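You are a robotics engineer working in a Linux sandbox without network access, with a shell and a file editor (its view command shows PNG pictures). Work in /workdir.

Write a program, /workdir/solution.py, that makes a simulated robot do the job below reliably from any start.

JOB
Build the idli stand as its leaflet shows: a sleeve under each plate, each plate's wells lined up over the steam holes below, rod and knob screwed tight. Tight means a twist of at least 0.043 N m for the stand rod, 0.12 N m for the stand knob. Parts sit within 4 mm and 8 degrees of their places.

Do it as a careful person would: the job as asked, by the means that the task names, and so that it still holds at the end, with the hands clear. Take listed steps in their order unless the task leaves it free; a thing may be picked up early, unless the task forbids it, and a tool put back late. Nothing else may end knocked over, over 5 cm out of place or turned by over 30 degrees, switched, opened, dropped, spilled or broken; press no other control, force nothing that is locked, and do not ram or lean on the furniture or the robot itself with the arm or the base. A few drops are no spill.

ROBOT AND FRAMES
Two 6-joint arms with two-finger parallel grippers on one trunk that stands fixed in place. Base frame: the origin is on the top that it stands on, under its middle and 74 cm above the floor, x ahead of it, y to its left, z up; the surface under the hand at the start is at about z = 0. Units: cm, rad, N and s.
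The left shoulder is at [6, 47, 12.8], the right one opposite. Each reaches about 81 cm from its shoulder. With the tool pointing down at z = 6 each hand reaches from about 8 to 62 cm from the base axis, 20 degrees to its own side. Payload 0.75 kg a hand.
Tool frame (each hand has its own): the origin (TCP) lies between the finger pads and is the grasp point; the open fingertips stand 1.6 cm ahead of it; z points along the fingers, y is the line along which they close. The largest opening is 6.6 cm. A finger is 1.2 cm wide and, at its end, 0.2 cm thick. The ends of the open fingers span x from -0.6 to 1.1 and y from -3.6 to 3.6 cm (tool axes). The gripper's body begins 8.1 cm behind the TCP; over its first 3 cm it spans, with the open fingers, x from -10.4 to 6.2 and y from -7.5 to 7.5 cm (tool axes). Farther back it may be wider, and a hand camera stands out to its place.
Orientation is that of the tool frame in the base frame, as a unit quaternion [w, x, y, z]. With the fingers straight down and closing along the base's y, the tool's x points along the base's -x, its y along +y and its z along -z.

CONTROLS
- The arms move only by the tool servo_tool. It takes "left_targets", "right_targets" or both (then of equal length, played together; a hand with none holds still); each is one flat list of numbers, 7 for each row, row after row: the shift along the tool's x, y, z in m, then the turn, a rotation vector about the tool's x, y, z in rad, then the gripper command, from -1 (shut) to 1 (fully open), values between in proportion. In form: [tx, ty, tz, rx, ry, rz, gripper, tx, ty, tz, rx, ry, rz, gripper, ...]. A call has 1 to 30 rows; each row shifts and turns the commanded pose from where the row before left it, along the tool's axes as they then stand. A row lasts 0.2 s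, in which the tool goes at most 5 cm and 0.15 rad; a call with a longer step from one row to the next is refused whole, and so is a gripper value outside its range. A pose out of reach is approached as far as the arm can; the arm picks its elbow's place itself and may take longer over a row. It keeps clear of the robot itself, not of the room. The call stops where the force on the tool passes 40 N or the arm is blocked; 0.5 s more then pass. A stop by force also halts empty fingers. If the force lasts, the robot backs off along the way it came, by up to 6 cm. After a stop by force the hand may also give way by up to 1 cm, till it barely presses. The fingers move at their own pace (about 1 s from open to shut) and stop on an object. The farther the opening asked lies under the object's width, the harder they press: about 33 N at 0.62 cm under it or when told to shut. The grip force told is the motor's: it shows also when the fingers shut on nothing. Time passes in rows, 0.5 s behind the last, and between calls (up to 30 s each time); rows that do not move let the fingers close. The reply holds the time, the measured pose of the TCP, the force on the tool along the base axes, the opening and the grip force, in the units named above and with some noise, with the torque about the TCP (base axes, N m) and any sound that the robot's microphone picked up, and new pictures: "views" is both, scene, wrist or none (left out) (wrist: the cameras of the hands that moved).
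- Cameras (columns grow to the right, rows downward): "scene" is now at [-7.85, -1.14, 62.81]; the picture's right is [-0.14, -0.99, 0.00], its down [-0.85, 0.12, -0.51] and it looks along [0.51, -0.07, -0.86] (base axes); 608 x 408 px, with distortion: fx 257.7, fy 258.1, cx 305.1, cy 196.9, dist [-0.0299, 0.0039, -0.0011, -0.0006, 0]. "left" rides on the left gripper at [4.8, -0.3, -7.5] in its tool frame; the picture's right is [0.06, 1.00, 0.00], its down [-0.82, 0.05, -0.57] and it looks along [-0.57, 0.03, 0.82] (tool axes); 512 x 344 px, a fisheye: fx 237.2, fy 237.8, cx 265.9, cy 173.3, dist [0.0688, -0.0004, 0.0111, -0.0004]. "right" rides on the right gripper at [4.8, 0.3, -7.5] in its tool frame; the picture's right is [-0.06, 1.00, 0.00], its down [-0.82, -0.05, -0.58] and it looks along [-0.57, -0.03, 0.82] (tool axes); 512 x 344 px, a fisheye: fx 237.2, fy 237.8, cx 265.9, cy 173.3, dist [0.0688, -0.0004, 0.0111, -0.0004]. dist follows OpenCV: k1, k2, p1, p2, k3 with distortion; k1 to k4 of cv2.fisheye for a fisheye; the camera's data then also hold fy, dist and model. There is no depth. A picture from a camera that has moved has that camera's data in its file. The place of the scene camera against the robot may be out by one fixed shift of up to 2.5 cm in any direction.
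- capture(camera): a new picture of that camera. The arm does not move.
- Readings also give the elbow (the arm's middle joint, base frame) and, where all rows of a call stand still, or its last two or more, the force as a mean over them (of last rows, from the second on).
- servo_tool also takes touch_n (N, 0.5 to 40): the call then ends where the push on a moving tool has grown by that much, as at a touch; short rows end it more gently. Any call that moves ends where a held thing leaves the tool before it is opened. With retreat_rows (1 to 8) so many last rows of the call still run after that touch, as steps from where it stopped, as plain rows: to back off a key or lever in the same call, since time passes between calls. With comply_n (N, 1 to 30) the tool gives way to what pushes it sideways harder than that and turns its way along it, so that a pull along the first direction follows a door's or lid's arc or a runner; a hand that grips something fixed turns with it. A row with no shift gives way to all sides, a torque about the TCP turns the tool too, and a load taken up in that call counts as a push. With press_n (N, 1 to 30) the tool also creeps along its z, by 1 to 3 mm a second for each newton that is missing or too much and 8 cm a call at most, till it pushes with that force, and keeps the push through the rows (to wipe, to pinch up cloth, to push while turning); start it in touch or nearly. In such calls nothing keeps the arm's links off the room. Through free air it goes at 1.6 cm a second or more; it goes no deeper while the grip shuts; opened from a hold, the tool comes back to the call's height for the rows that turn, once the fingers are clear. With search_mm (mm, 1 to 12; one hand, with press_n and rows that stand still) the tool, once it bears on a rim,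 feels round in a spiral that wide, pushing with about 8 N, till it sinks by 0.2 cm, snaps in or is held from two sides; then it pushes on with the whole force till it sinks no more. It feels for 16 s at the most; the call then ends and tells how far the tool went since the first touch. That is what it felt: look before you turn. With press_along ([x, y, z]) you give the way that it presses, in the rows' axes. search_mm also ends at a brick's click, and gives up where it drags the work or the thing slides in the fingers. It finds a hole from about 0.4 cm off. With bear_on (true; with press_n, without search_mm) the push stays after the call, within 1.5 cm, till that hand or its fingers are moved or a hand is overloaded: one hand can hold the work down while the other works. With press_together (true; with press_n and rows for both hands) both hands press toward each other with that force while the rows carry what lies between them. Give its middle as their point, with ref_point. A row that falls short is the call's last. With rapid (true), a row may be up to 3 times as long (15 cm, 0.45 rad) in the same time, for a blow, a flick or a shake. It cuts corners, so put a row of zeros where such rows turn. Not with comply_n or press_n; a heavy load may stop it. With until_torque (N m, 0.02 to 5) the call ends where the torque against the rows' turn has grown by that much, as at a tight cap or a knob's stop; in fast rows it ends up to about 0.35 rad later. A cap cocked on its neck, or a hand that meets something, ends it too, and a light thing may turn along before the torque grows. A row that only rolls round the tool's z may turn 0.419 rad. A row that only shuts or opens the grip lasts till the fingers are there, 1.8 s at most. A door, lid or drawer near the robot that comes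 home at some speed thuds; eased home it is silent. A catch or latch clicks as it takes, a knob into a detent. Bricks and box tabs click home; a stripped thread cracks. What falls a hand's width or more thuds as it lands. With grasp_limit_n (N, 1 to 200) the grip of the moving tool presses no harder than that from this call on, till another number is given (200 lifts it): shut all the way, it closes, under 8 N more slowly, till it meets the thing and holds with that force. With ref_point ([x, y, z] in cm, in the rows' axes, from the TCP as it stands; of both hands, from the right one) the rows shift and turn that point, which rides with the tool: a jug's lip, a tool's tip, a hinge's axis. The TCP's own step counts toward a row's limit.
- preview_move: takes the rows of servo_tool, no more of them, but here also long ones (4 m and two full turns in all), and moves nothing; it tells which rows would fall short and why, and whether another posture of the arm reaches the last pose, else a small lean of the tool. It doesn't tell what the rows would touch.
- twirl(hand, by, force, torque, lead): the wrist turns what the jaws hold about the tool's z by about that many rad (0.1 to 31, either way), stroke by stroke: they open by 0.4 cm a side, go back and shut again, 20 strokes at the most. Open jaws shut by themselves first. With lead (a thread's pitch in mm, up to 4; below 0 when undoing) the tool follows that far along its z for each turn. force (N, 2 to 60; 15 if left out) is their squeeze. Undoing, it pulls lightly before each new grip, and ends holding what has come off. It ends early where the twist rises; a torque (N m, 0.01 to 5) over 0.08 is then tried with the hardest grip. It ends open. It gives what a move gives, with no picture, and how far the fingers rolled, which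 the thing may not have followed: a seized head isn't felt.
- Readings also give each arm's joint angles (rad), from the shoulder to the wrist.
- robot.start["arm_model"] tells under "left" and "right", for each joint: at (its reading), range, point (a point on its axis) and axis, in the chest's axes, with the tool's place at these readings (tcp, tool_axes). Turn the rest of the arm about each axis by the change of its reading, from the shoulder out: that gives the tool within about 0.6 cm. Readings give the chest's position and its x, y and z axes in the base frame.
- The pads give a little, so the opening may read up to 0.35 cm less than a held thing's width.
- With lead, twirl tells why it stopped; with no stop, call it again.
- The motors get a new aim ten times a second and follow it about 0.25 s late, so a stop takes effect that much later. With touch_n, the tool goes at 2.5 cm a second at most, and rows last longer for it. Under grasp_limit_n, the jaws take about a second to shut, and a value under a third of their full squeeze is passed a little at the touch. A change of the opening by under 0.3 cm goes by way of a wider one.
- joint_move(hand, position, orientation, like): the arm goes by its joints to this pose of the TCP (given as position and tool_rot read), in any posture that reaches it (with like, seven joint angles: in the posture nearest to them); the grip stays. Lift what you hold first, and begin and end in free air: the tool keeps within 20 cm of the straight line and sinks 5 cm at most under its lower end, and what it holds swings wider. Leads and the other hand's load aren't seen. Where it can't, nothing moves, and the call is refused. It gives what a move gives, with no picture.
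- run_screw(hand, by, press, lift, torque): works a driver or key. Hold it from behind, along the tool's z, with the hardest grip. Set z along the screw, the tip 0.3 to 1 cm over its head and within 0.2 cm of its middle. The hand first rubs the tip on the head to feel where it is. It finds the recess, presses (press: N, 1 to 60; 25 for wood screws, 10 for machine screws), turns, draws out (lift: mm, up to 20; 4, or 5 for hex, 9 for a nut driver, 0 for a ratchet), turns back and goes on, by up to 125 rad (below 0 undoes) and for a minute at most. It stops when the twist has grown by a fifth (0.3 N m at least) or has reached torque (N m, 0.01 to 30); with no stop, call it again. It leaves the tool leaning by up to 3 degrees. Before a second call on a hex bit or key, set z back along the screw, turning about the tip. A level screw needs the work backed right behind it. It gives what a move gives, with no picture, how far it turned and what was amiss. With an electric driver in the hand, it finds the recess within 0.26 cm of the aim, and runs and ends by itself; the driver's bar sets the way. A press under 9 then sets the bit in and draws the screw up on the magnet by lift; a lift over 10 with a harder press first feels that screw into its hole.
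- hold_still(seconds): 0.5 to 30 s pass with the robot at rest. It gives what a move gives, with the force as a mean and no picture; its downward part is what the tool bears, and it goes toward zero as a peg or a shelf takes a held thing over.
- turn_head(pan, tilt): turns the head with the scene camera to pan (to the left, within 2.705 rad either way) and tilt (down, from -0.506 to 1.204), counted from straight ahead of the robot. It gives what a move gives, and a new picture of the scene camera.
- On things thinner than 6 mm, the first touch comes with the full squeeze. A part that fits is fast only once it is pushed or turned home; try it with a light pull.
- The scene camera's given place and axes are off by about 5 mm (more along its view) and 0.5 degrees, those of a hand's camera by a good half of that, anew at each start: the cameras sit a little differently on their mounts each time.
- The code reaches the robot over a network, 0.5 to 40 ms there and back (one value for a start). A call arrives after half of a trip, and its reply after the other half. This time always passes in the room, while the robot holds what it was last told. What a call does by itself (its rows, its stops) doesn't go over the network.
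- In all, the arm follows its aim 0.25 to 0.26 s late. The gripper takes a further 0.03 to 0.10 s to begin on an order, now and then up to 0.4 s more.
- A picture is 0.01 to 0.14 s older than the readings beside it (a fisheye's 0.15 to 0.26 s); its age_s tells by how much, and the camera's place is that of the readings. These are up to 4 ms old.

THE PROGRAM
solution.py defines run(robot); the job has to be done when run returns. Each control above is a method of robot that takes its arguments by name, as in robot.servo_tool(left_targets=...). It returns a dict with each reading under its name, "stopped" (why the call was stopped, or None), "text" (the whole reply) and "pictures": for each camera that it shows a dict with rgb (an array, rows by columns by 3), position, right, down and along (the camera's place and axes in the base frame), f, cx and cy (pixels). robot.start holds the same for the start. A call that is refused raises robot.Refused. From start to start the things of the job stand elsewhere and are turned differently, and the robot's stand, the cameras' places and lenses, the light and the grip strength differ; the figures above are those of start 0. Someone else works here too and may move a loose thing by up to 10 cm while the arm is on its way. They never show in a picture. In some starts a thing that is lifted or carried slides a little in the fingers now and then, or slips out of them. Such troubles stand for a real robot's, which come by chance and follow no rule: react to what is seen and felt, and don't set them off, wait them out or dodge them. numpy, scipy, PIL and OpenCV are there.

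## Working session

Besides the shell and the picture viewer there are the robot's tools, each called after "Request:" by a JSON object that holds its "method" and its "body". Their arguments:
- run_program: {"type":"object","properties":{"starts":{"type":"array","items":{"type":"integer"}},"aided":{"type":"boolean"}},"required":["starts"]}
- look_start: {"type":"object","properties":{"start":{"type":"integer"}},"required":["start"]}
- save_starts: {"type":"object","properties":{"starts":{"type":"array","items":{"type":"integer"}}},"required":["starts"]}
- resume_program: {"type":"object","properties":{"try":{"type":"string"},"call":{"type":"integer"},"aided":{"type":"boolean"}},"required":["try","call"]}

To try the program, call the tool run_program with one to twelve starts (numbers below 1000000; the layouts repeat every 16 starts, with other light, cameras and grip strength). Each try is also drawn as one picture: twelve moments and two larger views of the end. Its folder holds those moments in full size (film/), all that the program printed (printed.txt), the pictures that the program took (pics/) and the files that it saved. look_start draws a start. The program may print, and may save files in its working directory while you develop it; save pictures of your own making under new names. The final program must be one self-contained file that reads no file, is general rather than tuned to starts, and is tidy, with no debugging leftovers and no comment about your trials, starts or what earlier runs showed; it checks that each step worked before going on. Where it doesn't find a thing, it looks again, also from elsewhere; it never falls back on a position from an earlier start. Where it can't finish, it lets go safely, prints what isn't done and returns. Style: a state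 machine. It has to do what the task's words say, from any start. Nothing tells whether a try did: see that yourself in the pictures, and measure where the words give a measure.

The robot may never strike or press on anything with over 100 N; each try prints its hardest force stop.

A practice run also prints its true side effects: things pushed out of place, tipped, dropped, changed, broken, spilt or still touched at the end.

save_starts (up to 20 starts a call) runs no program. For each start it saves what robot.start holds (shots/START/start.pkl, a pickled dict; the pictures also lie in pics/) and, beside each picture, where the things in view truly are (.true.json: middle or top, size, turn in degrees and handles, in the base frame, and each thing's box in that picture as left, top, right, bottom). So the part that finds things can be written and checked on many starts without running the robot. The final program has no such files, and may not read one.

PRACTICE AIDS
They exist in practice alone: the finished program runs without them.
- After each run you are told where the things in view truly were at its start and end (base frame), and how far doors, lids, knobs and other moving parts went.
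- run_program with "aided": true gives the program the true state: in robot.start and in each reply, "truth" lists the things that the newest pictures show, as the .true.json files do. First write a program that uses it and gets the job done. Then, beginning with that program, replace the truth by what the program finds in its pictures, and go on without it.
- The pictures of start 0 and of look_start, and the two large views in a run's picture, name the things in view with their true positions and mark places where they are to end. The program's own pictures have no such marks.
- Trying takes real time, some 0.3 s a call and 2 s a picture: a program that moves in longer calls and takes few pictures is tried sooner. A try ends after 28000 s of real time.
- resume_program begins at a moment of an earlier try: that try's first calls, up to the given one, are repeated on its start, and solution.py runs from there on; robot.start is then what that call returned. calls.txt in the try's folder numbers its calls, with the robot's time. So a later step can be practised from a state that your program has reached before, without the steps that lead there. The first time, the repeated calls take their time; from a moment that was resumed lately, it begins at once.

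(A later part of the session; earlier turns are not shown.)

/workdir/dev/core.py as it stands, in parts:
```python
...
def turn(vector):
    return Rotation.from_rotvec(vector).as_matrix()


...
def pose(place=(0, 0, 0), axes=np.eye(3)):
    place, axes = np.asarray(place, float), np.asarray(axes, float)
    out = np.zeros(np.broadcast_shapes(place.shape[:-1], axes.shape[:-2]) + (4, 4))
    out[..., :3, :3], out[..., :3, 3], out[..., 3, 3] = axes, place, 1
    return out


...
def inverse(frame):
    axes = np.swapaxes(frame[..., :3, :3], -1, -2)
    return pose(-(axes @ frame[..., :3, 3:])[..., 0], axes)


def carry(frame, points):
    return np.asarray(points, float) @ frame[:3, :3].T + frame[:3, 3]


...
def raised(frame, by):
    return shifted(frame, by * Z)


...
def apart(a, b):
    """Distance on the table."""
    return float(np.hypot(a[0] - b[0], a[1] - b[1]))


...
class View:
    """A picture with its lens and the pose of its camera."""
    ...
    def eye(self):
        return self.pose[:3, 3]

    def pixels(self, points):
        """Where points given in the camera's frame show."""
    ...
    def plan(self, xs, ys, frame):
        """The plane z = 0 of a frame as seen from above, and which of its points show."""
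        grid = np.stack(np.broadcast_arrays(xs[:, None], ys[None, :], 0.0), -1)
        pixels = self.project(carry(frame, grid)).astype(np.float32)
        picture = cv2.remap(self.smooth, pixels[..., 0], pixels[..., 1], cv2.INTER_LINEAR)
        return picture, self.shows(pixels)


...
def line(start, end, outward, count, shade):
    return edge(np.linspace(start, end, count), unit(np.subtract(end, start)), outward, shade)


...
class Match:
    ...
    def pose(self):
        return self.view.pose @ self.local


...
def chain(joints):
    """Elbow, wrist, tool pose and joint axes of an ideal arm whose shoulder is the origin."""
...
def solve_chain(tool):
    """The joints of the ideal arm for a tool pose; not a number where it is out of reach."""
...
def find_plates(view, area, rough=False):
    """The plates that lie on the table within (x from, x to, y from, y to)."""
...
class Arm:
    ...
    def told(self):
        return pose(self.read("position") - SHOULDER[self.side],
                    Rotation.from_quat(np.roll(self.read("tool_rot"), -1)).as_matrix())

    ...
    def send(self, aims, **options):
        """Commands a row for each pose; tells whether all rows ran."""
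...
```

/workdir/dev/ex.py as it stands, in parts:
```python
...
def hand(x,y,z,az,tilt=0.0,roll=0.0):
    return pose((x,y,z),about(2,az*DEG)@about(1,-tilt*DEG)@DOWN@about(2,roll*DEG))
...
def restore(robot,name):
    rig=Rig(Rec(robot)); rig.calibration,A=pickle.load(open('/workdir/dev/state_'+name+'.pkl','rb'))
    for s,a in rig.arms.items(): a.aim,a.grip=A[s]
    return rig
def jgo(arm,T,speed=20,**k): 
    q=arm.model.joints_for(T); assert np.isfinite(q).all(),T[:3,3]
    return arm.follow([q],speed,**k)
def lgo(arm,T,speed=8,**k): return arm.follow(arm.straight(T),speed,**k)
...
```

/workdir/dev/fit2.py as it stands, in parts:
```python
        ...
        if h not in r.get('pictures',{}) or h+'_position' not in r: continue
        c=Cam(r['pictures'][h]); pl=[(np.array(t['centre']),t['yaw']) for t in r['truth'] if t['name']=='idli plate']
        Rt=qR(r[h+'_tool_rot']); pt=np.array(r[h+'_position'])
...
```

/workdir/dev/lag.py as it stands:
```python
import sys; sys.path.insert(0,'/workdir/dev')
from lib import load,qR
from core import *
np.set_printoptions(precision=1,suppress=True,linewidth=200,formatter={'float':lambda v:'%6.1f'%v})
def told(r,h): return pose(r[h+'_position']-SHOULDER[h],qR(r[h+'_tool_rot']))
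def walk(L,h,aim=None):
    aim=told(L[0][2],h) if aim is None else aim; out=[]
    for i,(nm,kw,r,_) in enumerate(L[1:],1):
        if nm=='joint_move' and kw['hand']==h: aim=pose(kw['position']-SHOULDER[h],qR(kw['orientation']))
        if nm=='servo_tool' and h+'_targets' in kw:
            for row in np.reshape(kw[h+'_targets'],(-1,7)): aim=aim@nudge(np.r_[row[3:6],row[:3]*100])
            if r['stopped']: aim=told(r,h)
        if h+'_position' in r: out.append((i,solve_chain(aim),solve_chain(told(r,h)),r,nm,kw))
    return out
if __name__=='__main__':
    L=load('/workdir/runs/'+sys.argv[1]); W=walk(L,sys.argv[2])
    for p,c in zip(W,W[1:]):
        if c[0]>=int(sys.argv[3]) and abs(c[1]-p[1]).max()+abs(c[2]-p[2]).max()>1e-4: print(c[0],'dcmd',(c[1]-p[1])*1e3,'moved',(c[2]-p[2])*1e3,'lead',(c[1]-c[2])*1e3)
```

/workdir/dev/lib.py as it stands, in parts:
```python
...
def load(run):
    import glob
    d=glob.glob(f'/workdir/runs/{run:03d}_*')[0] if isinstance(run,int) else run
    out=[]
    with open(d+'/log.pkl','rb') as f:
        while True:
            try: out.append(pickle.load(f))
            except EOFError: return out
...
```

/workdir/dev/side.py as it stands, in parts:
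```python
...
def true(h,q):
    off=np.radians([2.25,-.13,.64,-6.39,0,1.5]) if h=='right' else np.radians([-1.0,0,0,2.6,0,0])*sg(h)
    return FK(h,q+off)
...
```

```bash
cd /workdir; python3 - <<'E'
import sys; sys.path.insert(0,'/workdir/dev')
from lag import *
L=load('/workdir/runs/007_start0'); W=walk(L,'right')
r=L[60][2]; print(r['text']); print({k:v for k,v in r.items() if k.startswith('right')})
r=L[42][2]; print({k:v for k,v in r['pictures']['right'].items() if k!='rgb'}); print(r.keys())
J=lambda r:np.array(r['right_joint angles'])[[0,1,3,4,5,6]]
for p,c in zip(W,W[1:]):
    if c[0]>=44 and c[0]<66: print(c[0],'dcmd',(c[1]-p[1])*1e3,'moved',(J(c[3])-J(p[3]))*1e3,'told-J',(c[2]-J(c[3]))*1e3,c[3]['right_joint angles'][2],len(c[5]['right_targets'])//7,round(c[3]['time_s']-p[3]['time_s'],2))
print(L[0][2]['arm_model']['right'])
E
```

```text
time_s: 78.9
left_position: [30.48, 47.42, 27.53]
left_tool_rot: [0.013, 0.003, 1.0, 0.012]
left_contact_force: [0.0, 0.4, 0.4]
left_moment: [-0.01, 0.09, -0.01]
left_grip_width: 6.59
left_grip_force: 0.1
left_joint angles: [0.002, -0.382, 0.0, 1.798, -0.024, 1.702, -0.009]
left_elbow: [0.3, 47.02, 42.89]
right_position: [27.35, -22.76, 11.64]
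right_tool_rot: [0.218, -0.295, 0.924, 0.107]
right_contact_force: [0.3, -0.5, -0.7]
right_moment: [0.09, -0.07, 0.05]
right_grip_width: 6.59
right_grip_force: 0.0
right_joint angles: [0.881, -0.316, 0.0, 2.368, -0.094, 0.604, 0.328]
right_elbow: [3.68, -49.81, 43.21]
right joints allow a turn about the tool's z of: [2.618, -3.316]
chest position: [-0.01, 0.0, 12.78]
chest axes: [[1.0, 0.0, 0.0], [0.0, 1.0, 0.0], [0.0, 0.0, 1.0]]
head pan, tilt: [0.0, 1.0]
stops so far: 1
{'right_position': [27.35, -22.76, 11.64], 'right_tool_rot': [0.218, -0.295, 0.924, 0.107], 'right_contact_force': [0.3, -0.5, -0.7], 'right_moment': [0.09, -0.07, 0.05], 'right_grip_width': 6.59, 'right_grip_force': 0.0, 'right_joint angles': [0.881, -0.316, 0.0, 2.368, -0.094, 0.604, 0.328], 'right_elbow': [3.68, -49.81, 43.21], "right joints allow a turn about the tool's z of": [2.618, -3.316]}
{'position': array([  32.2,  -31.0,   23.5]), 'right': array([  -1.0,   -0.2,    0.1]), 'down': array([  -0.1,    0.7,    0.7]), 'along': array([  -0.2,    0.7,   -0.7]), 'f': 237.2, 'cx': 265.9, 'cy': 173.3, 'fy': 237.8, 'dist': array([   0.1,   -0.0,    0.0,   -0.0]), 'model': 'fisheye', 'age_s': 0.2}
dict_keys(['stopped', 'text', 'taken', 'truth', 'pictures'])
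44 dcmd [ 942.1 -181.6  419.7 -137.6 -750.0  287.9] moved [ 939.0 -191.0  396.0 -152.0 -730.0  298.0] told-J [   0.5   -1.0    1.9    0.7   -1.4    0.5] 0.0 16 3.8
45 dcmd [   3.2   -6.0   10.0   11.2  -12.2  -11.4] moved [   2.0    0.0    9.0   14.0  -12.0   -8.0] told-J [  -0.1   -0.5    1.3   -1.3   -1.8   -0.2] 0.0 2 0.9
46 dcmd [   1.8   -2.7    1.7  -13.6   -0.0   -2.6] moved [  -2.0    0.0    8.0  -11.0   -7.0   -7.0] told-J [   1.3   -0.2    1.5    0.2   -1.8    0.3] 0.0 2 1.0
47 dcmd [   2.4   -2.9  -15.3    8.7   15.2   15.8] moved [   7.0    0.0  -10.0    7.0   14.0   14.0] told-J [  -0.9   -0.6    2.0   -0.6    0.0    0.5] 0.0 2 0.9
48 dcmd [  -9.2   -2.6    7.2    2.6   -8.6  -10.4] moved [  -9.0    0.0    0.0    7.0   -5.0   -9.0] told-J [  -0.6   -2.0    4.1    0.3   -2.8   -0.4] 0.0 2 0.9
49 dcmd [   6.3   -1.2    0.9  -11.3   -0.7   -0.0] moved [   7.0   -1.0    2.0  -15.0    0.0    2.0] told-J [  -0.0   -2.4    1.5   -1.1   -2.4    1.4] 0.0 2 1.0
50 dcmd [  -6.3   -0.0    1.5   11.0   -1.2   -4.3] moved [  -7.0    0.0    0.0    8.0    0.0   -6.0] told-J [  -0.0   -2.1    1.0    0.6   -0.9   -0.2] 0.0 2 0.9
51 dcmd [   3.8  114.7  273.5  -69.9 -366.5  100.6] moved [  -2.0   96.0  272.0  -59.0 -362.0   84.0] told-J [   1.2   -1.5    2.1   -1.0    0.1    1.9] 0.0 8 2.1
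52 dcmd [   8.5    6.0    8.4    2.4  -15.6    4.9] moved [   7.0   10.0    9.0   -7.0  -14.0   18.0] told-J [   0.9   -2.0    2.1   -0.5   -2.3   -1.9] 0.0 2 1.0
53 dcmd [   1.8  -12.0  -12.0    7.2   18.6   -9.3] moved [   2.0   -2.0    0.0   14.0    4.0  -14.0] told-J [  -0.1   -1.2    0.9    2.5   -0.9   -2.4] 0.0 2 0.9
54 dcmd [   0.8   -5.7   -0.0  -12.0   -6.0    6.1] moved [   2.0   -1.0    0.0  -14.0    0.0   10.0] told-J [   0.9   -1.3    1.0   -1.6   -2.5    2.6] 0.0 2 1.0
55 dcmd [ -12.9   -4.6    0.0    8.2   -3.1   -9.7] moved [  -9.0   -6.0   -2.0    3.0    0.0   -5.0] told-J [  -0.8   -0.7    1.9    1.1   -1.3   -1.2] 0.0 2 0.9
56 dcmd [   8.5   22.2    7.2    2.5   -4.2   -1.0] moved [  11.0    9.0    0.0    6.0   -7.0   -4.0] told-J [  -0.9   -1.0    2.4   -2.1   -2.0    3.9] 0.0 2 1.0
57 dcmd [  -8.5  -12.0    1.1   -0.0   13.3   -2.1] moved [  -7.0    0.0    0.0   -6.0   10.0    6.0] told-J [  -0.1   -1.7    3.0    1.3   -2.4    0.2] 0.0 2 0.9
58 dcmd [  10.0  138.3 -108.7  -23.5  -29.9   33.8] moved [   1.0  124.0  -98.0  -13.0  -15.0   21.0] told-J [   2.3   -1.3    1.6   -3.8   -2.3    3.3] 0.0 4 1.3
59 dcmd [   8.7    6.0   -4.1    5.3  -18.2   -5.6] moved [  14.0    7.0   -9.0   -4.0  -23.0    5.0] told-J [   0.7   -0.9    3.1   -1.1   -1.5    2.3] 0.0 2 1.0
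60 dcmd [ -10.5  -12.0    7.7    6.6   21.2   -9.6] moved [ -14.0    0.0    0.0    9.0   14.0  -16.0] told-J [   1.9   -0.5    1.9   -3.7   -1.4    3.6] 0.0 2 0.9
61 dcmd [   9.1   -7.0    4.5    0.0  -10.1   17.0] moved [   9.0   -3.0    2.0    0.0   -2.0   21.0] told-J [   0.3   -2.2    3.4   -0.1   -1.3    2.6] 0.0 2 1.0
62 dcmd [   1.6   -2.3    1.1  -14.3   -8.1  -14.9] moved [   2.0   -4.0    7.0  -14.0  -16.0  -12.0] told-J [  -1.0   -2.8    3.6    1.5   -2.4    0.1] 0.0 2 0.9
63 dcmd [   0.9   21.4  -12.8    9.0   18.2    0.0] moved [   0.0    7.0    0.0    7.0    9.0    0.0] told-J [  -0.4   -2.4    1.5   -0.6   -1.2   -1.8] 0.0 2 1.0
64 dcmd [   0.0  -12.0   -4.0    4.1   -6.0   14.9] moved [   0.0    0.0  -10.0    8.0    5.0    5.0] told-J [  -0.9   -1.8    1.6    0.0   -0.1    0.6] 0.0 2 0.9
65 dcmd [ -11.8 -104.8 -319.8   63.5  435.1 -107.6] moved [   0.0  -96.0 -316.0   55.0  423.0  -87.0] told-J [  -0.1   -1.4    1.0   -0.5   -1.0    1.5] 0.0 9 2.3
{'at': [1.05732, 0.30927, 0.0, 1.03166, 0.00384, 1.81549, 1.05296], 'range': [[-3.05433, 3.05433], [-1.81514, 1.22173], [0.0, 0.0], [0.03491, 3.10669], [-3.05433, 3.05433], [-1.8326, 2.19911], [-3.05433, 3.05433]], 'point': [[6.0, -47.0, -4.8], [6.0, -47.0, 0.0], [6.0, -47.0, 0.0], [13.27, -34.1, 26.77], [22.84, -17.14, 31.32], [27.62, -8.66, 33.6], [27.51, -8.78, 23.13]], 'axis': [[0.0, 0.0, 1.0], [-0.871, 0.4913, 0.0], [0.0, 0.0, 0.0], [-0.871, 0.4913, 0.0], [0.4784, 0.8481, 0.2277], [-0.8714, 0.4905, 0.0038], [-0.0106, -0.0111, -0.9999]], 'slides': [False, False, False, False, False, False, False], 'tcp': [27.42, -8.88, 13.63], 'tool_axes': [[-0.9999, -0.0043, 0.0099], [-0.0044, 0.9999, -0.0111], [-0.0098, -0.0111, -0.9999]]}
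```

```bash
cd /workdir; sed -i "s/aim=pose(kw\['position'\]-SHOULDER\[h\],qR(kw\['orientation'\]))/aim=told(r,h)/; s/out.append((i,solve_chain(aim),solve_chain(told(r,h)),r,nm,kw))/out.append((i,solve_chain(aim),np.array(r[h+'_joint angles'])[[0,1,3,4,5,6]]*JOINT_SIGN[h],r,nm,kw))/" dev/lag.py; python3 dev/lag.py 007_start0 right 1 | cut -c1-4,104-160 | head -50;  python3 dev/lag.py 007_start0 left 1 | cut -c1-160 | head -24
```

```text
3 dc] lead [  14.0   -5.3   -1.2  -14.0   -7.8   14.0]
4 dcad [  -0.6   -1.3    2.2    3.0   -0.3   -1.6]
5 dcad [  -5.6   -4.3    4.2    4.0   -0.3   -2.6]
6 dcad [  -5.6   -4.3    6.2    4.0   -0.3   -2.6]
9 dcad [  -5.6   -4.3    7.2    4.0   -0.3   -2.6]
12 dead [  -5.6   -4.3    7.2    6.0   -0.3   -2.6]
13 dead [  -5.6   -4.3    9.2    6.0    0.7   -2.6]
21 dead [  -5.6   -6.3   11.2    6.0    0.7   -2.6]
25 dead [  15.2  -21.8   16.2   11.5   -1.2   11.0]
26 dead [  15.2  -15.8   13.2   11.5    0.8    9.0]
28 d0] lead [ -23.4   -2.5   -2.8   -7.8   14.9  -21.2]
29 dead [ -16.4   -2.5   -0.8  -11.8   12.9  -16.2]
31 dead [   0.6    0.5    1.3   -0.6   -0.7   -1.4]
32 dead [   3.6    0.5    1.3   -0.6   -0.7   -3.4]
34 dead [  13.7   -5.6    0.3   -6.5  -12.9    3.1]
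35 dead [  11.7   -7.6    0.3   -1.5  -10.9    1.1]
37 dead [   8.6  -19.2   11.4   -0.3  -13.0   -8.2]
38 dead [   8.6  -17.2   11.4   -0.3  -13.0   -8.2]
40 d lead [   7.2   -5.7   -0.7    7.6   -0.7  -11.7]
41 dead [   7.2   -5.7    1.3    6.6   -2.7  -11.7]
43 dead [   0.6  -12.6  -11.7   -2.5    6.4   -0.8]
44 dead [   3.7   -3.2   12.0   11.9  -13.6  -10.9]
45 dead [   4.8   -9.2   13.0    9.1  -13.8  -14.3]
46 dead [   8.6  -11.9    6.7    6.5   -6.8   -9.9]
47 dead [   4.1  -14.8    1.4    8.2   -5.6   -8.1]
48 dead [   3.9  -17.4    8.6    3.8   -9.2   -9.4]
49 dead [   3.2  -17.6    7.4    7.5   -9.9  -11.4]
50 dead [   3.9  -17.6    8.9   10.5  -11.1   -9.7]
51 dead [   9.7    1.2   10.5   -0.4  -15.5    6.8]
52 dead [  11.3   -2.8    9.8    9.0  -17.1   -6.2]
53 dead [  11.1  -12.8   -2.1    2.2   -2.5   -1.5]
54 dead [   9.8  -17.5   -2.1    4.2   -8.5   -5.4]
55 dead [   5.9  -16.1   -0.1    9.5  -11.6  -10.1]
56 dead [   3.4   -2.8    7.1    6.0   -8.8   -7.1]
57 dead [   1.9  -14.8    8.1   12.0   -5.5  -15.1]
58 dead [  10.9   -0.5   -2.5    1.5  -20.4   -2.3]
59 dead [   5.6   -1.5    2.3   10.8  -15.6  -12.9]
60 dead [   9.1  -13.5   10.1    8.4   -8.4   -6.5]
61 dead [   9.2  -17.5   12.6    8.4  -16.5  -10.5]
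62 dead [   8.8  -15.9    6.7    8.1   -8.6  -13.4]
63 dead [   9.7   -1.5   -6.1   10.1    0.6  -13.4]
64 dead [   9.7  -13.5   -0.2    6.2  -10.4   -3.5]
65 dead [  -2.1  -22.3   -3.9   14.8    1.6  -24.1]
66 dead [  -0.1  -24.1   -3.8   11.1   -0.4  -12.6]
67 dead [   4.9  -18.9   -1.8    0.4   -6.4    0.7]
68 dead [   8.3   -7.3    4.7    5.2   -4.5   -4.9]
69 dead [   4.7  -19.1    4.9    6.0   -4.5  -10.5]
70 dead [  -1.9  -14.2   -5.5    8.8   -0.4  -12.8]
71 dead [  -0.7    0.7   -8.9   11.6   -4.4  -13.8]
72 dead [   5.6  -11.2    4.6    3.9   -2.4   -4.9]
3 dcmd [   0.0    0.0    0.0    0.0    0.0    0.0] moved [   0.0   -1.0    2.0   -1.0    0.0    0.0] lead [ -12.0   -5.3    0.8   10.0    3.2  -10.0]
6 dcmd [ -24.5  614.1 -141.6 -160.1 -560.9 1068.7] moved [ -33.0  597.0 -122.0 -158.0 -556.0 1060.0] lead [  -3.5   11.8  -18.8    7.9   -1.7   -1.3]
7 dcmd [   0.0    0.0    0.0    0.0    0.0    0.0] moved [   0.0    0.0    0.0    0.0   -2.0    0.0] lead [  -3.5   11.8  -18.8    7.9    0.3   -1.3]
9 dcmd [-598.5 -306.6  279.6  623.7  -58.9 -2355.8] moved [-599.0 -278.0  251.0  625.0  -56.0 -2355.0] lead [  -3.0  -16.8    9.8    6.5   -2.6   -2.1]
12 dcmd [ 150.8 -360.2  442.4 -435.3   55.7  331.1] moved [ 145.0 -377.0  451.0 -431.0   45.0  327.0] lead [   2.8   -0.1    1.3    2.2    8.1    2.0]
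13 dcmd [   0.0    0.0    0.0    0.0    0.0    0.0] moved [   0.0    0.0    3.0   -2.0    0.0    0.0] lead [   2.8   -0.1   -1.7    4.2    8.1    2.0]
15 dcmd [1033.4 -313.5   65.2 -346.8  281.0 2634.9] moved [1049.0 -311.0   61.0 -352.0  292.0 2651.0] lead [ -12.8   -2.5    2.4    9.5   -2.9  -14.0]
18 dcmd [-1035.6  416.0  -72.0  -89.6 -614.1 -553.6] moved [-1035.0  407.0  -64.0  -82.0 -608.0 -553.0] lead [ -13.5    6.5   -5.5    1.9   -9.0  -14.6]
19 dcmd [   0.0    0.0    0.0    0.0    0.0    0.0] moved [  -3.0    2.0    0.0    2.0    0.0   -6.0] lead [ -10.5    4.5   -5.5   -0.1   -9.0   -8.6]
21 dcmd [-564.4  261.6 -500.1  525.6  449.7 -2399.3] moved [-574.0  256.0 -492.0  528.0  435.0 -2410.0] lead [  -0.8   10.1  -13.7   -2.6    5.7    2.1]
22 dcmd [   0.0    0.0    0.0    0.0    0.0    0.0] moved [   0.0    2.0    0.0    0.0    2.0    0.0] lead [  -0.8    8.1  -13.7   -2.6    3.7    2.1]
24 dcmd [1017.9 -318.4  -64.9  -84.9  408.6 1267.3] moved [1035.0 -305.0  -65.0  -96.0  406.0 1283.0] lead [ -17.9   -5.3  -13.6    8.5    6.3  -13.6]
25 dcmd [   0.0    0.0    0.0    0.0    0.0    0.0] moved [   0.0   -2.0   -2.0    0.0    2.0    2.0] lead [ -17.9   -3.3  -11.6    8.5    4.3  -15.6]
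28 dcmd [   0.0    0.0    0.0    0.0    0.0    0.0] moved [   0.0    0.0   -2.0    0.0    2.0    0.0] lead [ -17.9   -3.3   -9.6    8.5    2.3  -15.6]
31 dcmd [   0.0    0.0    0.0    0.0    0.0    0.0] moved [   1.0    0.0    0.0    0.0    2.0    0.0] lead [ -18.9   -3.3   -9.6    8.5    0.3  -15.6]
32 dcmd [   0.0    0.0    0.0    0.0    0.0    0.0] moved [   0.0    0.0   -1.0    0.0    0.0    0.0] lead [ -18.9   -3.3   -8.6    8.5    0.3  -15.6]
45 dcmd [   0.0    0.0    0.0    0.0    0.0    0.0] moved [   0.0    2.0    0.0    0.0    0.0    0.0] lead [ -18.9   -5.3   -8.6    8.5    0.3  -15.6]
61 dcmd [   0.0    0.0    0.0    0.0    0.0    0.0] moved [   0.0    0.0    0.0    0.0   -2.0    0.0] lead [ -18.9   -5.3   -8.6    8.5    2.3  -15.6]
70 dcmd [   0.0    0.0    0.0    0.0    0.0    0.0] moved [   0.0   -2.0    0.0    0.0    0.0    0.0] lead [ -18.9   -3.3   -8.6    8.5    2.3  -15.6]
78 dcmd [   0.0    0.0    0.0    0.0    0.0    0.0] moved [   0.0    0.0    0.0    0.0   -2.0    0.0] lead [ -18.9   -3.3   -8.6    8.5    4.3  -15.6]
```

```bash
cd /workdir; python3 - <<'E'
import sys; sys.path.insert(0,'/workdir/dev')
from lag import *
L=load('/workdir/runs/007_start0')
for i in range(24,84,2):
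    r=L[i][2]
    if 'left_position' in r: print(i,r['left_position'],r['left_tool_rot'],r['left_joint angles'],r['left_elbow'],r['left_contact_force'])
r=L[42][2]; print({k:list(v) for k,v in r['pictures']['right'].items() if k in('position','right','along')}, r['taken'])
E
```

```text
24 [30.46, 47.41, 27.39] [0.012, 0.003, 1.0, 0.012] [0.003, -0.382, 0.0, 1.803, -0.024, 1.696, -0.007] [0.29, 47.0, 42.89] [0.5, -0.3, -0.6]
26 [30.45, 47.4, 27.45] [0.013, 0.003, 1.0, 0.012] [0.003, -0.384, 0.0, 1.801, -0.024, 1.698, -0.009] [0.29, 47.0, 42.89] [-0.2, -0.7, -1.8]
28 [30.47, 47.41, 27.51] [0.014, 0.003, 1.0, 0.012] [0.003, -0.384, 0.0, 1.799, -0.024, 1.7, -0.009] [0.29, 47.0, 42.78] [0.5, -0.4, -1.0]
32 [30.44, 47.41, 27.55] [0.013, 0.003, 1.0, 0.012] [0.002, -0.384, 0.0, 1.798, -0.024, 1.702, -0.009] [0.29, 47.0, 42.78] [-0.6, -0.3, -0.1]
34 [30.44, 47.41, 27.55] [0.013, 0.003, 1.0, 0.012] [0.002, -0.384, 0.0, 1.798, -0.024, 1.702, -0.009] [0.29, 47.0, 42.78] [-1.2, -0.1, 0.0]
38 [30.45, 47.41, 27.55] [0.013, 0.003, 1.0, 0.012] [0.002, -0.384, 0.0, 1.798, -0.024, 1.702, -0.009] [0.3, 47.02, 42.89] [0.0, -0.5, 0.3]
40 [30.45, 47.41, 27.54] [0.013, 0.003, 1.0, 0.012] [0.002, -0.384, 0.0, 1.798, -0.024, 1.702, -0.009] [0.3, 47.02, 42.89] [-0.3, 0.6, 0.8]
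44 [30.46, 47.41, 27.54] [0.013, 0.003, 1.0, 0.012] [0.002, -0.384, 0.0, 1.798, -0.024, 1.702, -0.009] [0.3, 47.02, 42.89] [0.5, 0.2, -0.1]
46 [30.46, 47.41, 27.54] [0.013, 0.003, 1.0, 0.012] [0.002, -0.382, 0.0, 1.798, -0.024, 1.702, -0.009] [0.3, 47.02, 42.89] [-0.7, -1.0, -0.5]
48 [30.47, 47.42, 27.53] [0.013, 0.003, 1.0, 0.012] [0.002, -0.382, 0.0, 1.798, -0.024, 1.702, -0.009] [0.3, 47.02, 42.89] [-0.3, -0.4, 0.0]
50 [30.47, 47.42, 27.53] [0.013, 0.003, 1.0, 0.012] [0.002, -0.382, 0.0, 1.798, -0.024, 1.702, -0.009] [0.3, 47.02, 42.89] [0.1, 0.2, -0.3]
52 [30.47, 47.42, 27.53] [0.013, 0.003, 1.0, 0.012] [0.002, -0.382, 0.0, 1.798, -0.024, 1.702, -0.009] [0.3, 47.02, 42.89] [0.1, 0.3, 0.6]
54 [30.47, 47.42, 27.53] [0.013, 0.003, 1.0, 0.012] [0.002, -0.382, 0.0, 1.798, -0.024, 1.702, -0.009] [0.3, 47.02, 42.89] [0.2, 0.6, -1.2]
56 [30.47, 47.42, 27.53] [0.013, 0.003, 1.0, 0.012] [0.002, -0.382, 0.0, 1.798, -0.024, 1.702, -0.009] [0.3, 47.02, 42.89] [0.0, 0.1, 0.6]
58 [30.48, 47.42, 27.53] [0.013, 0.003, 1.0, 0.012] [0.002, -0.382, 0.0, 1.798, -0.024, 1.702, -0.009] [0.3, 47.02, 42.89] [-0.3, 0.5, -0.8]
60 [30.48, 47.42, 27.53] [0.013, 0.003, 1.0, 0.012] [0.002, -0.382, 0.0, 1.798, -0.024, 1.702, -0.009] [0.3, 47.02, 42.89] [0.0, 0.4, 0.4]
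62 [30.49, 47.42, 27.54] [0.013, 0.003, 1.0, 0.012] [0.002, -0.382, 0.0, 1.798, -0.024, 1.7, -0.009] [0.3, 47.02, 42.89] [1.3, -0.3, 0.1]
64 [30.49, 47.42, 27.54] [0.014, 0.003, 1.0, 0.012] [0.002, -0.382, 0.0, 1.798, -0.024, 1.7, -0.009] [0.3, 47.02, 42.89] [0.6, -0.2, 0.3]
66 [30.5, 47.42, 27.54] [0.014, 0.003, 1.0, 0.012] [0.002, -0.382, 0.0, 1.798, -0.024, 1.7, -0.009] [0.3, 47.02, 42.89] [0.0, 0.2, -0.2]
68 [30.5, 47.42, 27.54] [0.014, 0.003, 1.0, 0.012] [0.002, -0.382, 0.0, 1.798, -0.024, 1.7, -0.009] [0.3, 47.02, 42.89] [0.1, -0.1, 0.6]
70 [30.5, 47.42, 27.55] [0.014, 0.003, 1.0, 0.012] [0.002, -0.384, 0.0, 1.798, -0.024, 1.7, -0.009] [0.3, 47.02, 42.89] [0.7, 0.4, 0.2]
72 [30.5, 47.42, 27.55] [0.014, 0.003, 1.0, 0.012] [0.002, -0.384, 0.0, 1.798, -0.024, 1.7, -0.009] [0.3, 47.02, 42.89] [-0.2, 0.2, 0.8]
74 [30.51, 47.42, 27.55] [0.014, 0.003, 1.0, 0.012] [0.002, -0.384, 0.0, 1.798, -0.024, 1.7, -0.009] [0.3, 47.02, 42.89] [0.8, 0.6, 0.2]
76 [30.51, 47.42, 27.55] [0.015, 0.003, 1.0, 0.012] [0.002, -0.384, 0.0, 1.798, -0.024, 1.7, -0.009] [0.3, 47.02, 42.89] [-0.4, 0.0, 0.2]
78 [30.51, 47.42, 27.55] [0.015, 0.003, 1.0, 0.012] [0.002, -0.384, 0.0, 1.798, -0.024, 1.698, -0.009] [0.3, 47.02, 42.89] [-1.3, -0.3, 0.7]
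80 [30.51, 47.42, 27.56] [0.015, 0.003, 1.0, 0.012] [0.002, -0.384, 0.0, 1.798, -0.024, 1.698, -0.009] [0.3, 47.02, 42.89] [0.1, 0.2, -0.1]
82 [30.51, 47.42, 27.56] [0.015, 0.003, 1.0, 0.012] [0.002, -0.384, 0.0, 1.798, -0.024, 1.698, -0.009] [0.3, 47.02, 42.89] [1.0, 0.8, -1.0]
{'position': [np.float64(32.22), np.float64(-31.01), np.float64(23.49)], 'right': [np.float64(-0.9672), np.float64(-0.2486), np.float64(0.0516)], 'along': [np.float64(-0.2127), np.float64(0.683), np.float64(-0.6987)]} 
```

```bash
cd /workdir; python3 - <<'E'
import sys; sys.path.insert(0,'/workdir/dev')
from lag import *
L=load('/workdir/runs/007_start0')
for i,(nm,kw,r,_) in enumerate(L):
    if r.get('stopped'): print(i,nm,len(kw['right_targets'])//7,r['text'])
print(L[4][2]['text'][-400:])
E
cat runs/007_start0/calls.txt | sed -n 25,36p | cut -c1-150
```

```text
31 servo_tool 12 time_s: 42.0
left_position: [30.44, 47.41, 27.54]
left_tool_rot: [0.013, 0.003, 1.0, 0.012]
left_contact_force: [-1.4, -0.3, -1.3]
left_moment: [0.01, -0.08, -0.01]
left_grip_width: 6.59
left_grip_force: 0.1
left_joint angles: [0.002, -0.384, 0.0, 1.799, -0.024, 1.702, -0.009]
left_elbow: [0.29, 47.0, 42.78]
right_position: [21.67, -54.0, 18.56]
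right_tool_rot: [0.207, -0.42, 0.875, 0.121]
right_contact_force: [1.7, -0.3, 0.2]
right_moment: [-0.14, -0.02, -0.05]
right_grip_width: 6.59
right_grip_force: 0.2
right_joint angles: [-0.953, -0.585, 0.0, 2.318, 0.452, 1.588, -1.88]
right_elbow: [-0.7, -37.58, 41.09]
right joints allow a turn about the tool's z of: [4.887, -1.047]
the right forearm leant on something, up to 50 N
chest position: [-0.01, 0.0, 12.78]
chest axes: [[1.0, 0.0, 0.0], [0.0, 1.0, 0.0], [0.0, 0.0, 1.0]]
head pan, tilt: [0.0, 1.0]
stops so far: 1
stopped in row 3 (right hand): the arm was blocked; the commanded pose is now the measured one
52]
right_tool_rot: [-0.009, -0.001, 1.0, 0.003]
right_contact_force: [-2.0, -0.3, -1.3]
right_moment: [0.07, 0.1, 0.03]
right_grip_width: 6.59
right_grip_force: 0.0
right_joint angles: [-0.003, -0.349, 0.0, 1.77, 0.003, 1.738, -0.003]
right_elbow: [1.28, -47.0, 43.01]
chest position: [-0.01, 0.0, 12.78]
chest axes: [[1.0, 0.0, 0.0], [0.0, 1.0, 0.0], [0.0, 0.0, 1.0]]
head pan, tilt: [-0.14, 1.031]
25 34.7 s servo_tool
26 35.4 s servo_tool
27 35.4 s capture
28 39.7 s servo_tool
29 40.4 s servo_tool
30 40.4 s capture
31 42.0 s servo_tool
32 42.7 s servo_tool
33 42.7 s capture
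34 46.3 s servo_tool
35 47.0 s servo_tool
36 47.0 s capture
```

```bash
cd /workdir; cat > dev/planv.py <<'E'
import sys,pickle,json; sys.path.insert(0,'/workdir/dev')
from core import *
def scene(s):
    st=pickle.load(open(f'/workdir/shots/{s}/start.pkl','rb')); v=View(st['pictures']['scene'])
    T=json.load(open(f'/workdir/shots/{s}/pics/000_scene.true.json')); T=T if isinstance(T,list) else T['things']
    P=find_plates(v,(-5,70,-75,65),True); pl=[t for t in T if t['name']=='idli plate']
    pr=[(p,min(pl,key=lambda t:apart(t['centre'],p.pose[:3,3]))) for p in P]
    f=lambda x:np.concatenate([(lambda c:v.pixels(carry(inverse(c),[*t['centre'][:2],1.5]))-v.pixels(carry(p.local,[0,0,1.5])))(pose(v.told[:3,3]+x[3:],turn(x[:3])@v.told[:3,:3])) for p,t in pr]+[x/([.02]*3+[3]*3)])
    x=least_squares(f,np.zeros(6)).x; v.pose=pose(v.told[:3,3]+x[3:],turn(x[:3])@v.told[:3,:3]); return st,v,T
if __name__=='__main__':
  ims=[]
  for s in range(16):
    st,v,T=scene(s); xs,ys=np.arange(85,-25,-.4),np.arange(85,-90,-.4)
    im,k=v.plan(xs,ys,np.eye(4)); im=(im*k[...,None]).clip(0,255).astype(np.uint8)[...,::-1].copy()
    for x in range(-20,85,20): cv2.line(im,(0,int((85-x)/.4)),(500,int((85-x)/.4)),(0,255,255) if x==0 else (0,120,0))
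    for y in range(-80,85,20): cv2.line(im,(int((85-y)/.4),0),(int((85-y)/.4),500),(0,255,255) if y==0 else (0,120,0))
    h=[t for t in T if t['name']=='sleeve holder'][0]
    cv2.putText(im,f"{s} {h['centre'][:2]} {h['yaw']}",(4,14),0,.45,(255,0,255),1); ims.append(im)
  cv2.imwrite('/workdir/pics/m.png',np.vstack([np.hstack(ims[i:i+4]) for i in range(0,16,4)]))
E
OMP_NUM_THREADS=1 python3 dev/planv.py
```

```text
(no output)
```

View /workdir/pics/m.png

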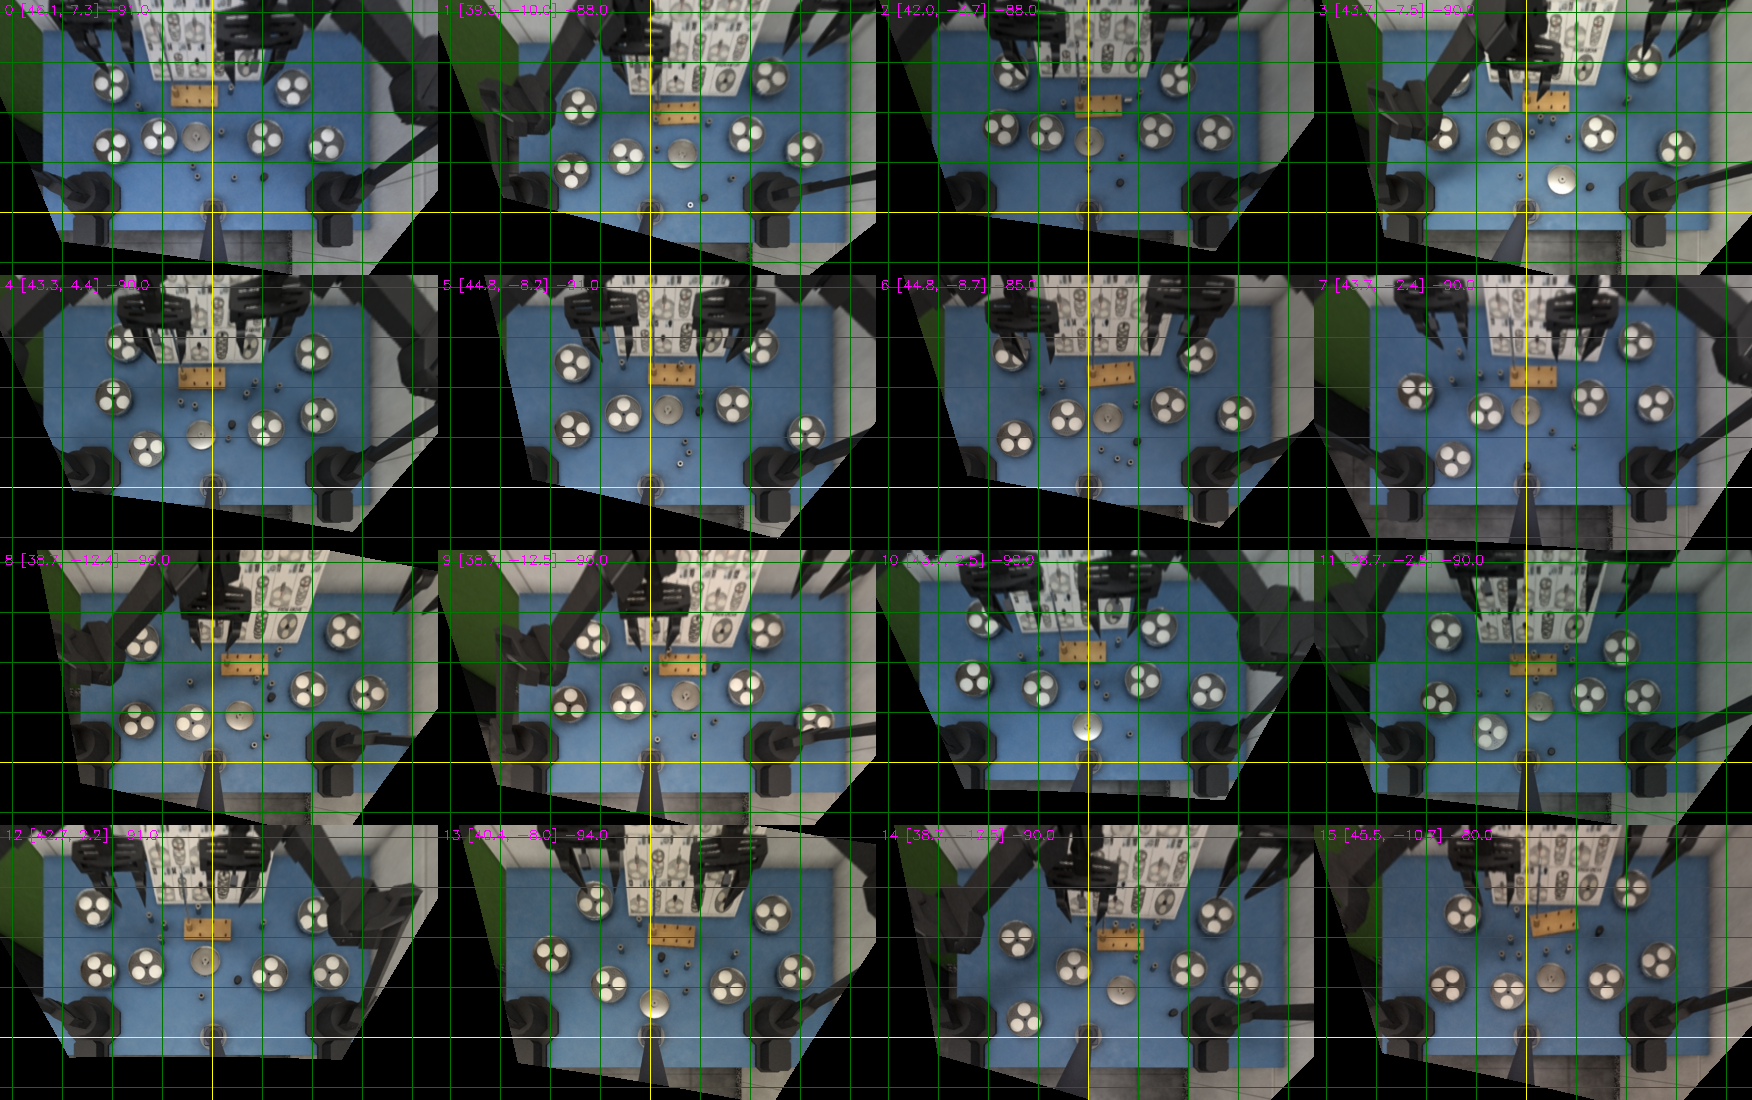

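```bash
cd /workdir
cat > solution.py <<'E'
import sys; sys.path.insert(0,'/workdir/dev')
from ex import *
def run(robot):
    rig=restore(robot,'cal0'); L,R=rig.arms['left'],rig.arms['right']
    jgo(R,hand(25,-15,24,55,35))
    def step(d,hold):
        q=solve_chain(R.aim)+np.array(d)*1e-3; R.send([chain(q)[2]]*(1+hold))
    for k in range(3): step(0,0)
    for d in [30,0,0,3,0,3,0,3,0]+[-3]*10+[3]*10: step(d,0)
    for d in [-3]*10+[3]*10+[-20,0,20,0,-10,0,-10,0]: step(d,3)
    T=R.tool
    for k in range(6): T=raised(T,-2); lgo(R,T,5)
    for k in range(2): step(0,0)
E
```

```text
(no output)
```

Request:
{"method": "resume_program", "body": {"try": "007_start0", "call": 43, "aided": true}}

```text
start 0: the program ran to its end; ended at 131 s after 69 calls; force stops 0; side effects: none; picture: runs/008_start0/film.png
truly, at the start (base frame, cm): idli stand foot middle [29.8, 6.6, 0.9], turned -90.0 degrees; spacer sleeve middle [30.9, -3.2, 1.4], turned -56.0 degrees; idli plate middle [29.2, 21.0, 1.2], turned -90.0 degrees; spacer sleeve middle [17.9, 7.9, 1.4], turned -7.0 degrees; idli plate middle [28.7, -20.2, 1.2], turned -68.0 degrees; spacer sleeve middle [41.0, 28.7, 1.4], turned -178.0 degrees; idli plate middle [25.3, 39.4, 1.2], turned -17.0 degrees; spacer sleeve middle [13.3, -8.1, 1.4], turned -135.0 degrees; idli plate middle [26.3, -43.8, 1.2], turned 135.0 degrees; spacer sleeve middle [47.9, -7.0, 1.4], turned 36.0 degrees; idli plate middle [50.0, 39.5, 1.2], turned -3.0 degrees; spacer sleeve middle [13.7, 6.1, 1.4], turned -176.0 degrees; idli plate middle [48.3, -31.2, 1.2], turned 93.0 degrees; stand rod middle [46.0, 14.4, 11.6], turned -91.0 degrees; stand knob middle [13.5, -19.7, 1.6], turned 64.0 degrees; sleeve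 holder middle [46.1, 7.3, 2.0], turned -91.0 degrees
truly, at the end (base frame, cm): idli stand foot middle [29.8, 6.6, 0.9], turned -90.0 degrees; spacer sleeve middle [30.9, -3.2, 1.4], turned -56.0 degrees; idli plate middle [29.2, 21.0, 1.2], turned -90.0 degrees; spacer sleeve middle [17.9, 7.9, 1.4], turned -7.0 degrees; idli plate middle [28.7, -20.2, 1.2], turned -68.0 degrees; spacer sleeve middle [41.0, 28.7, 1.4], turned -178.0 degrees; idli plate middle [25.3, 39.4, 1.2], turned -17.0 degrees; spacer sleeve middle [13.3, -8.1, 1.4], turned -135.0 degrees; idli plate middle [26.3, -43.8, 1.2], turned 135.0 degrees; spacer sleeve middle [47.9, -7.0, 1.4], turned 36.0 degrees; idli plate middle [50.0, 39.5, 1.2], turned -3.0 degrees; spacer sleeve middle [13.7, 6.1, 1.4], turned -176.0 degrees; idli plate middle [48.3, -31.2, 1.2], turned 93.0 degrees; stand rod middle [46.0, 14.4, 11.6], turned -91.0 degrees; stand knob middle [13.5, -19.7, 1.6], turned 64.0 degrees; sleeve holder middle [46.1, 7.3, 2.0], turned -91.0 degrees
```

```bash
cd /workdir; cat > dev/lag2.py <<'E'
from lag import *
import matplotlib; matplotlib.use('Agg'); import matplotlib.pyplot as plt
L=load('/workdir/runs/'+sys.argv[1]); h=sys.argv[2]; A=pickle.load(open('/workdir/dev/state_cal0.pkl','rb'))[1][h][0] if 0 else None
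E
python3 - <<'E'
import sys,pickle; sys.path.insert(0,'/workdir/dev')
from lag import *
L=load('/workdir/runs/008_start0'); h='right'; A=pickle.load(open('/workdir/dev/state_cal0.pkl','rb'))[1][h][0]
W=walk(L,h,A); q0=W[3][1]; m0=solve_chain(told(W[3][3],h))
np.set_printoptions(formatter={'float':lambda v:'%5.0f'%v})
for c in W: 
    m=solve_chain(told(c[3],h)); print(c[0],(c[1]-q0)*1e3,'meas',(m-m0)*1e3,'lead',(c[1]-m)*1e3)
E
```

```text
1 [    0     0     0    -0    -0     0] meas [   -1    -1    -1     2    -0     1] lead [    7    -9    10     7    -7    -8]
2 [    0     0     0    -0    -0     0] meas [   -1    -0    -0     2    -1     0] lead [    7    -9    10     6    -6    -8]
3 [    0     0     0    -0    -0     0] meas [   -1    -1     0     2    -1     0] lead [    7    -9     9     7    -6    -8]
4 [    0     0     0     0     0     0] meas [    0     0     0     0     0     0] lead [    6    -9     9     9    -7    -7]
5 [   30    30    30    30    30    30] meas [   29    33    24    25    23    29] lead [    8   -12    16    13     0    -6]
6 [   30    30    30    30    30    30] meas [   29    32    26    24    21    33] lead [    7   -11    13    14     2   -10]
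7 [   30    30    30    30    30    30] meas [   30    33    24    23    24    34] lead [    7   -13    15    15    -1   -11]
8 [   33    33    33    33    33    33] meas [   32    34    29    25    27    34] lead [    7   -11    14    16    -1    -8]
9 [   33    33    33    33    33    33] meas [   32    34    30    26    26    34] lead [    7   -11    13    16     0    -8]
10 [   36    36    36    36    36    36] meas [   32    35    36    34    27    32] lead [   11    -8    10    11     2    -4]
11 [   36    36    36    36    36    36] meas [   33    37    35    35    31    35] lead [    9   -10    10    10    -2    -6]
12 [   39    39    39    39    39    39] meas [   35    39    36    40    37    35] lead [   11    -9    13     8    -5    -3]
13 [   39    39    39    39    39    39] meas [   35    39    37    40    37    36] lead [   10    -9    12     8    -5    -4]
14 [   36    36    36    36    36    36] meas [   34    39    37    41    37    33] lead [    8   -12     9     4    -8    -4]
15 [   33    33    33    33    33    33] meas [   35    39    37    34    37    38] lead [    4   -15     6     7   -11   -12]
16 [   30    30    30    30    30    30] meas [   33    38    36    32    30    36] lead [    3   -17     3     6    -7   -13]
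17 [   27    27    27    27    27    27] meas [   32    40    35    25    30    35] lead [    1   -22     1    10   -10   -15]
18 [   24    24    24    24    24    24] meas [   24    35    35    29    29    23] lead [    6   -21    -1     4   -12    -6]
19 [   21    21    21    21    21    21] meas [   23    34    32    25    28    25] lead [    4   -22    -1     5   -14   -12]
20 [   18    18    18    18    18    18] meas [   19    28    32    20    19    20] lead [    5   -19    -4     7    -8    -9]
21 [   15    15    15    15    15    15] meas [   15    28    26    21    19    14] lead [    7   -22    -2     3   -11    -6]
22 [   12    12    12    12    12    12] meas [   13    24    25    12    15    12] lead [    6   -22    -4     9   -10    -7]
23 [    9     9     9     9     9     9] meas [   10    23    19    11    12     9] lead [    5   -23    -1     7   -10    -8]
24 [   12    12    12    12    12    12] meas [   10    24    17    12     9     9] lead [    9   -21     4     9    -4    -5]
25 [   15    15    15    15    15    15] meas [   12    23    18    10     9    12] lead [   10   -18     7    13    -1    -4]
26 [   18    18    18    18    18    18] meas [   16    22    22    17     8    16] lead [    8   -13     5    10     3    -5]
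27 [   21    21    21    21    21    21] meas [   20    24    24    18    12    19] lead [    7   -12     6    12     2    -5]
28 [   24    24    24    24    24    24] meas [   22    22    28    25    13    22] lead [    8    -7     6     7     4    -6]
29 [   27    27    27    27    27    27] meas [   28    22    30    21    17    31] lead [    5    -4     6    15     3   -11]
30 [   30    30    30    30    30    30] meas [   28    24    32    28    24    29] lead [    9    -3     8    10    -1    -7]
31 [   33    33    33    33    33    33] meas [   32    23    40    27    23    37] lead [    7     1     3    14     3   -11]
32 [   36    36    36    36    36    36] meas [   34    30    40    37    26    36] lead [    8    -3     6     8     3    -7]
33 [   39    39    39    39    39    39] meas [   40    36    41    39    28    46] lead [    6    -6     7     9     4   -14]
34 [   36    36    36    36    36    36] meas [   37    36    42    36    32    44] lead [    5   -10     4     9    -3   -15]
35 [   33    33    33    33    33    33] meas [   33    37    41    35    31    39] lead [    6   -13     1     6    -6   -13]
36 [   30    30    30    30    30    30] meas [   28    36    41    28    25    29] lead [    8   -15    -1    10    -2    -7]
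37 [   27    27    27    27    27    27] meas [   27    36    40    31    25    29] lead [    6   -18    -4     5    -5   -10]
38 [   24    24    24    24    24    24] meas [   27    35    38    24    22    28] lead [    4   -20    -5     8    -5   -12]
39 [   21    21    21    21    21    21] meas [   19    32    36    24    20    21] lead [    8   -20    -6     6    -7    -7]
40 [   18    18    18    18    18    18] meas [   16    31    30    22    19    20] lead [    8   -23    -3     5    -8    -9]
41 [   15    15    15    15    15    15] meas [   14    27    31    16    10    14] lead [    7   -22    -6     8    -3    -6]
42 [   12    12    12    12    12    12] meas [   14    26    25    16    12    13] lead [    4   -23    -4     5    -7    -9]
43 [    9     9     9     9     9     9] meas [   14    20    23     6    10    14] lead [    2   -20    -4    12    -8   -12]
44 [   12    12    12    12    12    12] meas [   15    20    21    10     9    15] lead [    4   -17     0    10    -4   -11]
45 [   15    15    15    15    15    15] meas [   15    19    20    10    10    15] lead [    7   -14     4    13    -2    -8]
46 [   18    18    18    18    18    18] meas [   18    19    20    11    18    20] lead [    6   -10     7    16    -7   -10]
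47 [   21    21    21    21    21    21] meas [   20    20    23    18    22    19] lead [    8    -9     8    12    -8    -6]
48 [   24    24    24    24    24    24] meas [   23    20    28    20    20    23] lead [    8    -5     6    12    -3    -7]
49 [   27    27    27    27    27    27] meas [   23    23    29    30    26    23] lead [   10    -5     7     5    -6    -4]
50 [   30    30    30    30    30    30] meas [   27    26    29    28    27    29] lead [   10    -5    10    10    -4    -6]
51 [   33    33    33    33    33    33] meas [   29    32    31    30    28    31] lead [   11    -8    11    11    -2    -5]
52 [   36    36    36    36    36    36] meas [   30    33    37    36    29    30] lead [   12    -6     8     8    -0    -1]
53 [   39    39    39    39    39    39] meas [   34    36    39    37    31    35] lead [   11    -6     9    11     1    -4]
54 [   19    19    19    19    19    19] meas [   24    34    24    15    22    28] lead [    1   -25     4    12   -10   -17]
55 [   19    19    19    19    19    19] meas [   24    35    23    15    24    28] lead [    1   -25     6    12   -12   -17]
56 [   39    39    39    39    39    39] meas [   33    37    34    35    37    35] lead [   12    -7    15    13    -5    -3]
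57 [   39    39    39    39    39    39] meas [   32    37    34    37    39    31] lead [   13    -7    14    10    -7     0]
58 [   29    29    29    29    29    29] meas [   25    38    32    37    33    24] lead [   10   -18     6     1   -11    -2]
59 [   29    29    29    29    29    29] meas [   26    37    33    35    31    25] lead [    9   -18     5     3    -9    -4]
60 [   19    19    19    19    19    19] meas [   12    34    30    26    21    10] lead [   13   -24    -1     1    -9     2]
61 [   19    19    19    19    19    19] meas [   13    33    29    25    21    11] lead [   13   -24    -1     3    -9     0]
62 [    7    55    76    12   -41    24] meas [    4    54    73    15   -35    22] lead [   10    -8    13     6   -13    -6]
63 [    7    73   129     8  -111    30] meas [   -1    70   127    13  -107    26] lead [   14    -6    11     4   -11    -3]
64 [    7    96   178     3  -183    38] meas [    1    89   177     5  -176    38] lead [   13    -3    11     6   -13    -8]
65 [    7   123   223    -4  -256    47] meas [    6   122   220   -10  -252    51] lead [    8    -8    12    14   -11   -12]
66 [    8   157   265   -14  -330    58] meas [    3   156   263   -18  -332    62] lead [   11    -9    11    12    -5   -11]
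67 [    8   196   302   -27  -406    73] meas [    3   197   297   -38  -402    86] lead [   11   -11    15    20   -12   -20]
68 [    8   196   302   -27  -406    73] meas [    3   198   297   -38  -402    86] lead [   11   -11    14    20   -11   -21]
69 [    8   196   302   -27  -406    73] meas [    3   198   298   -38  -403    86] lead [   11   -11    14    20   -10   -20]
```

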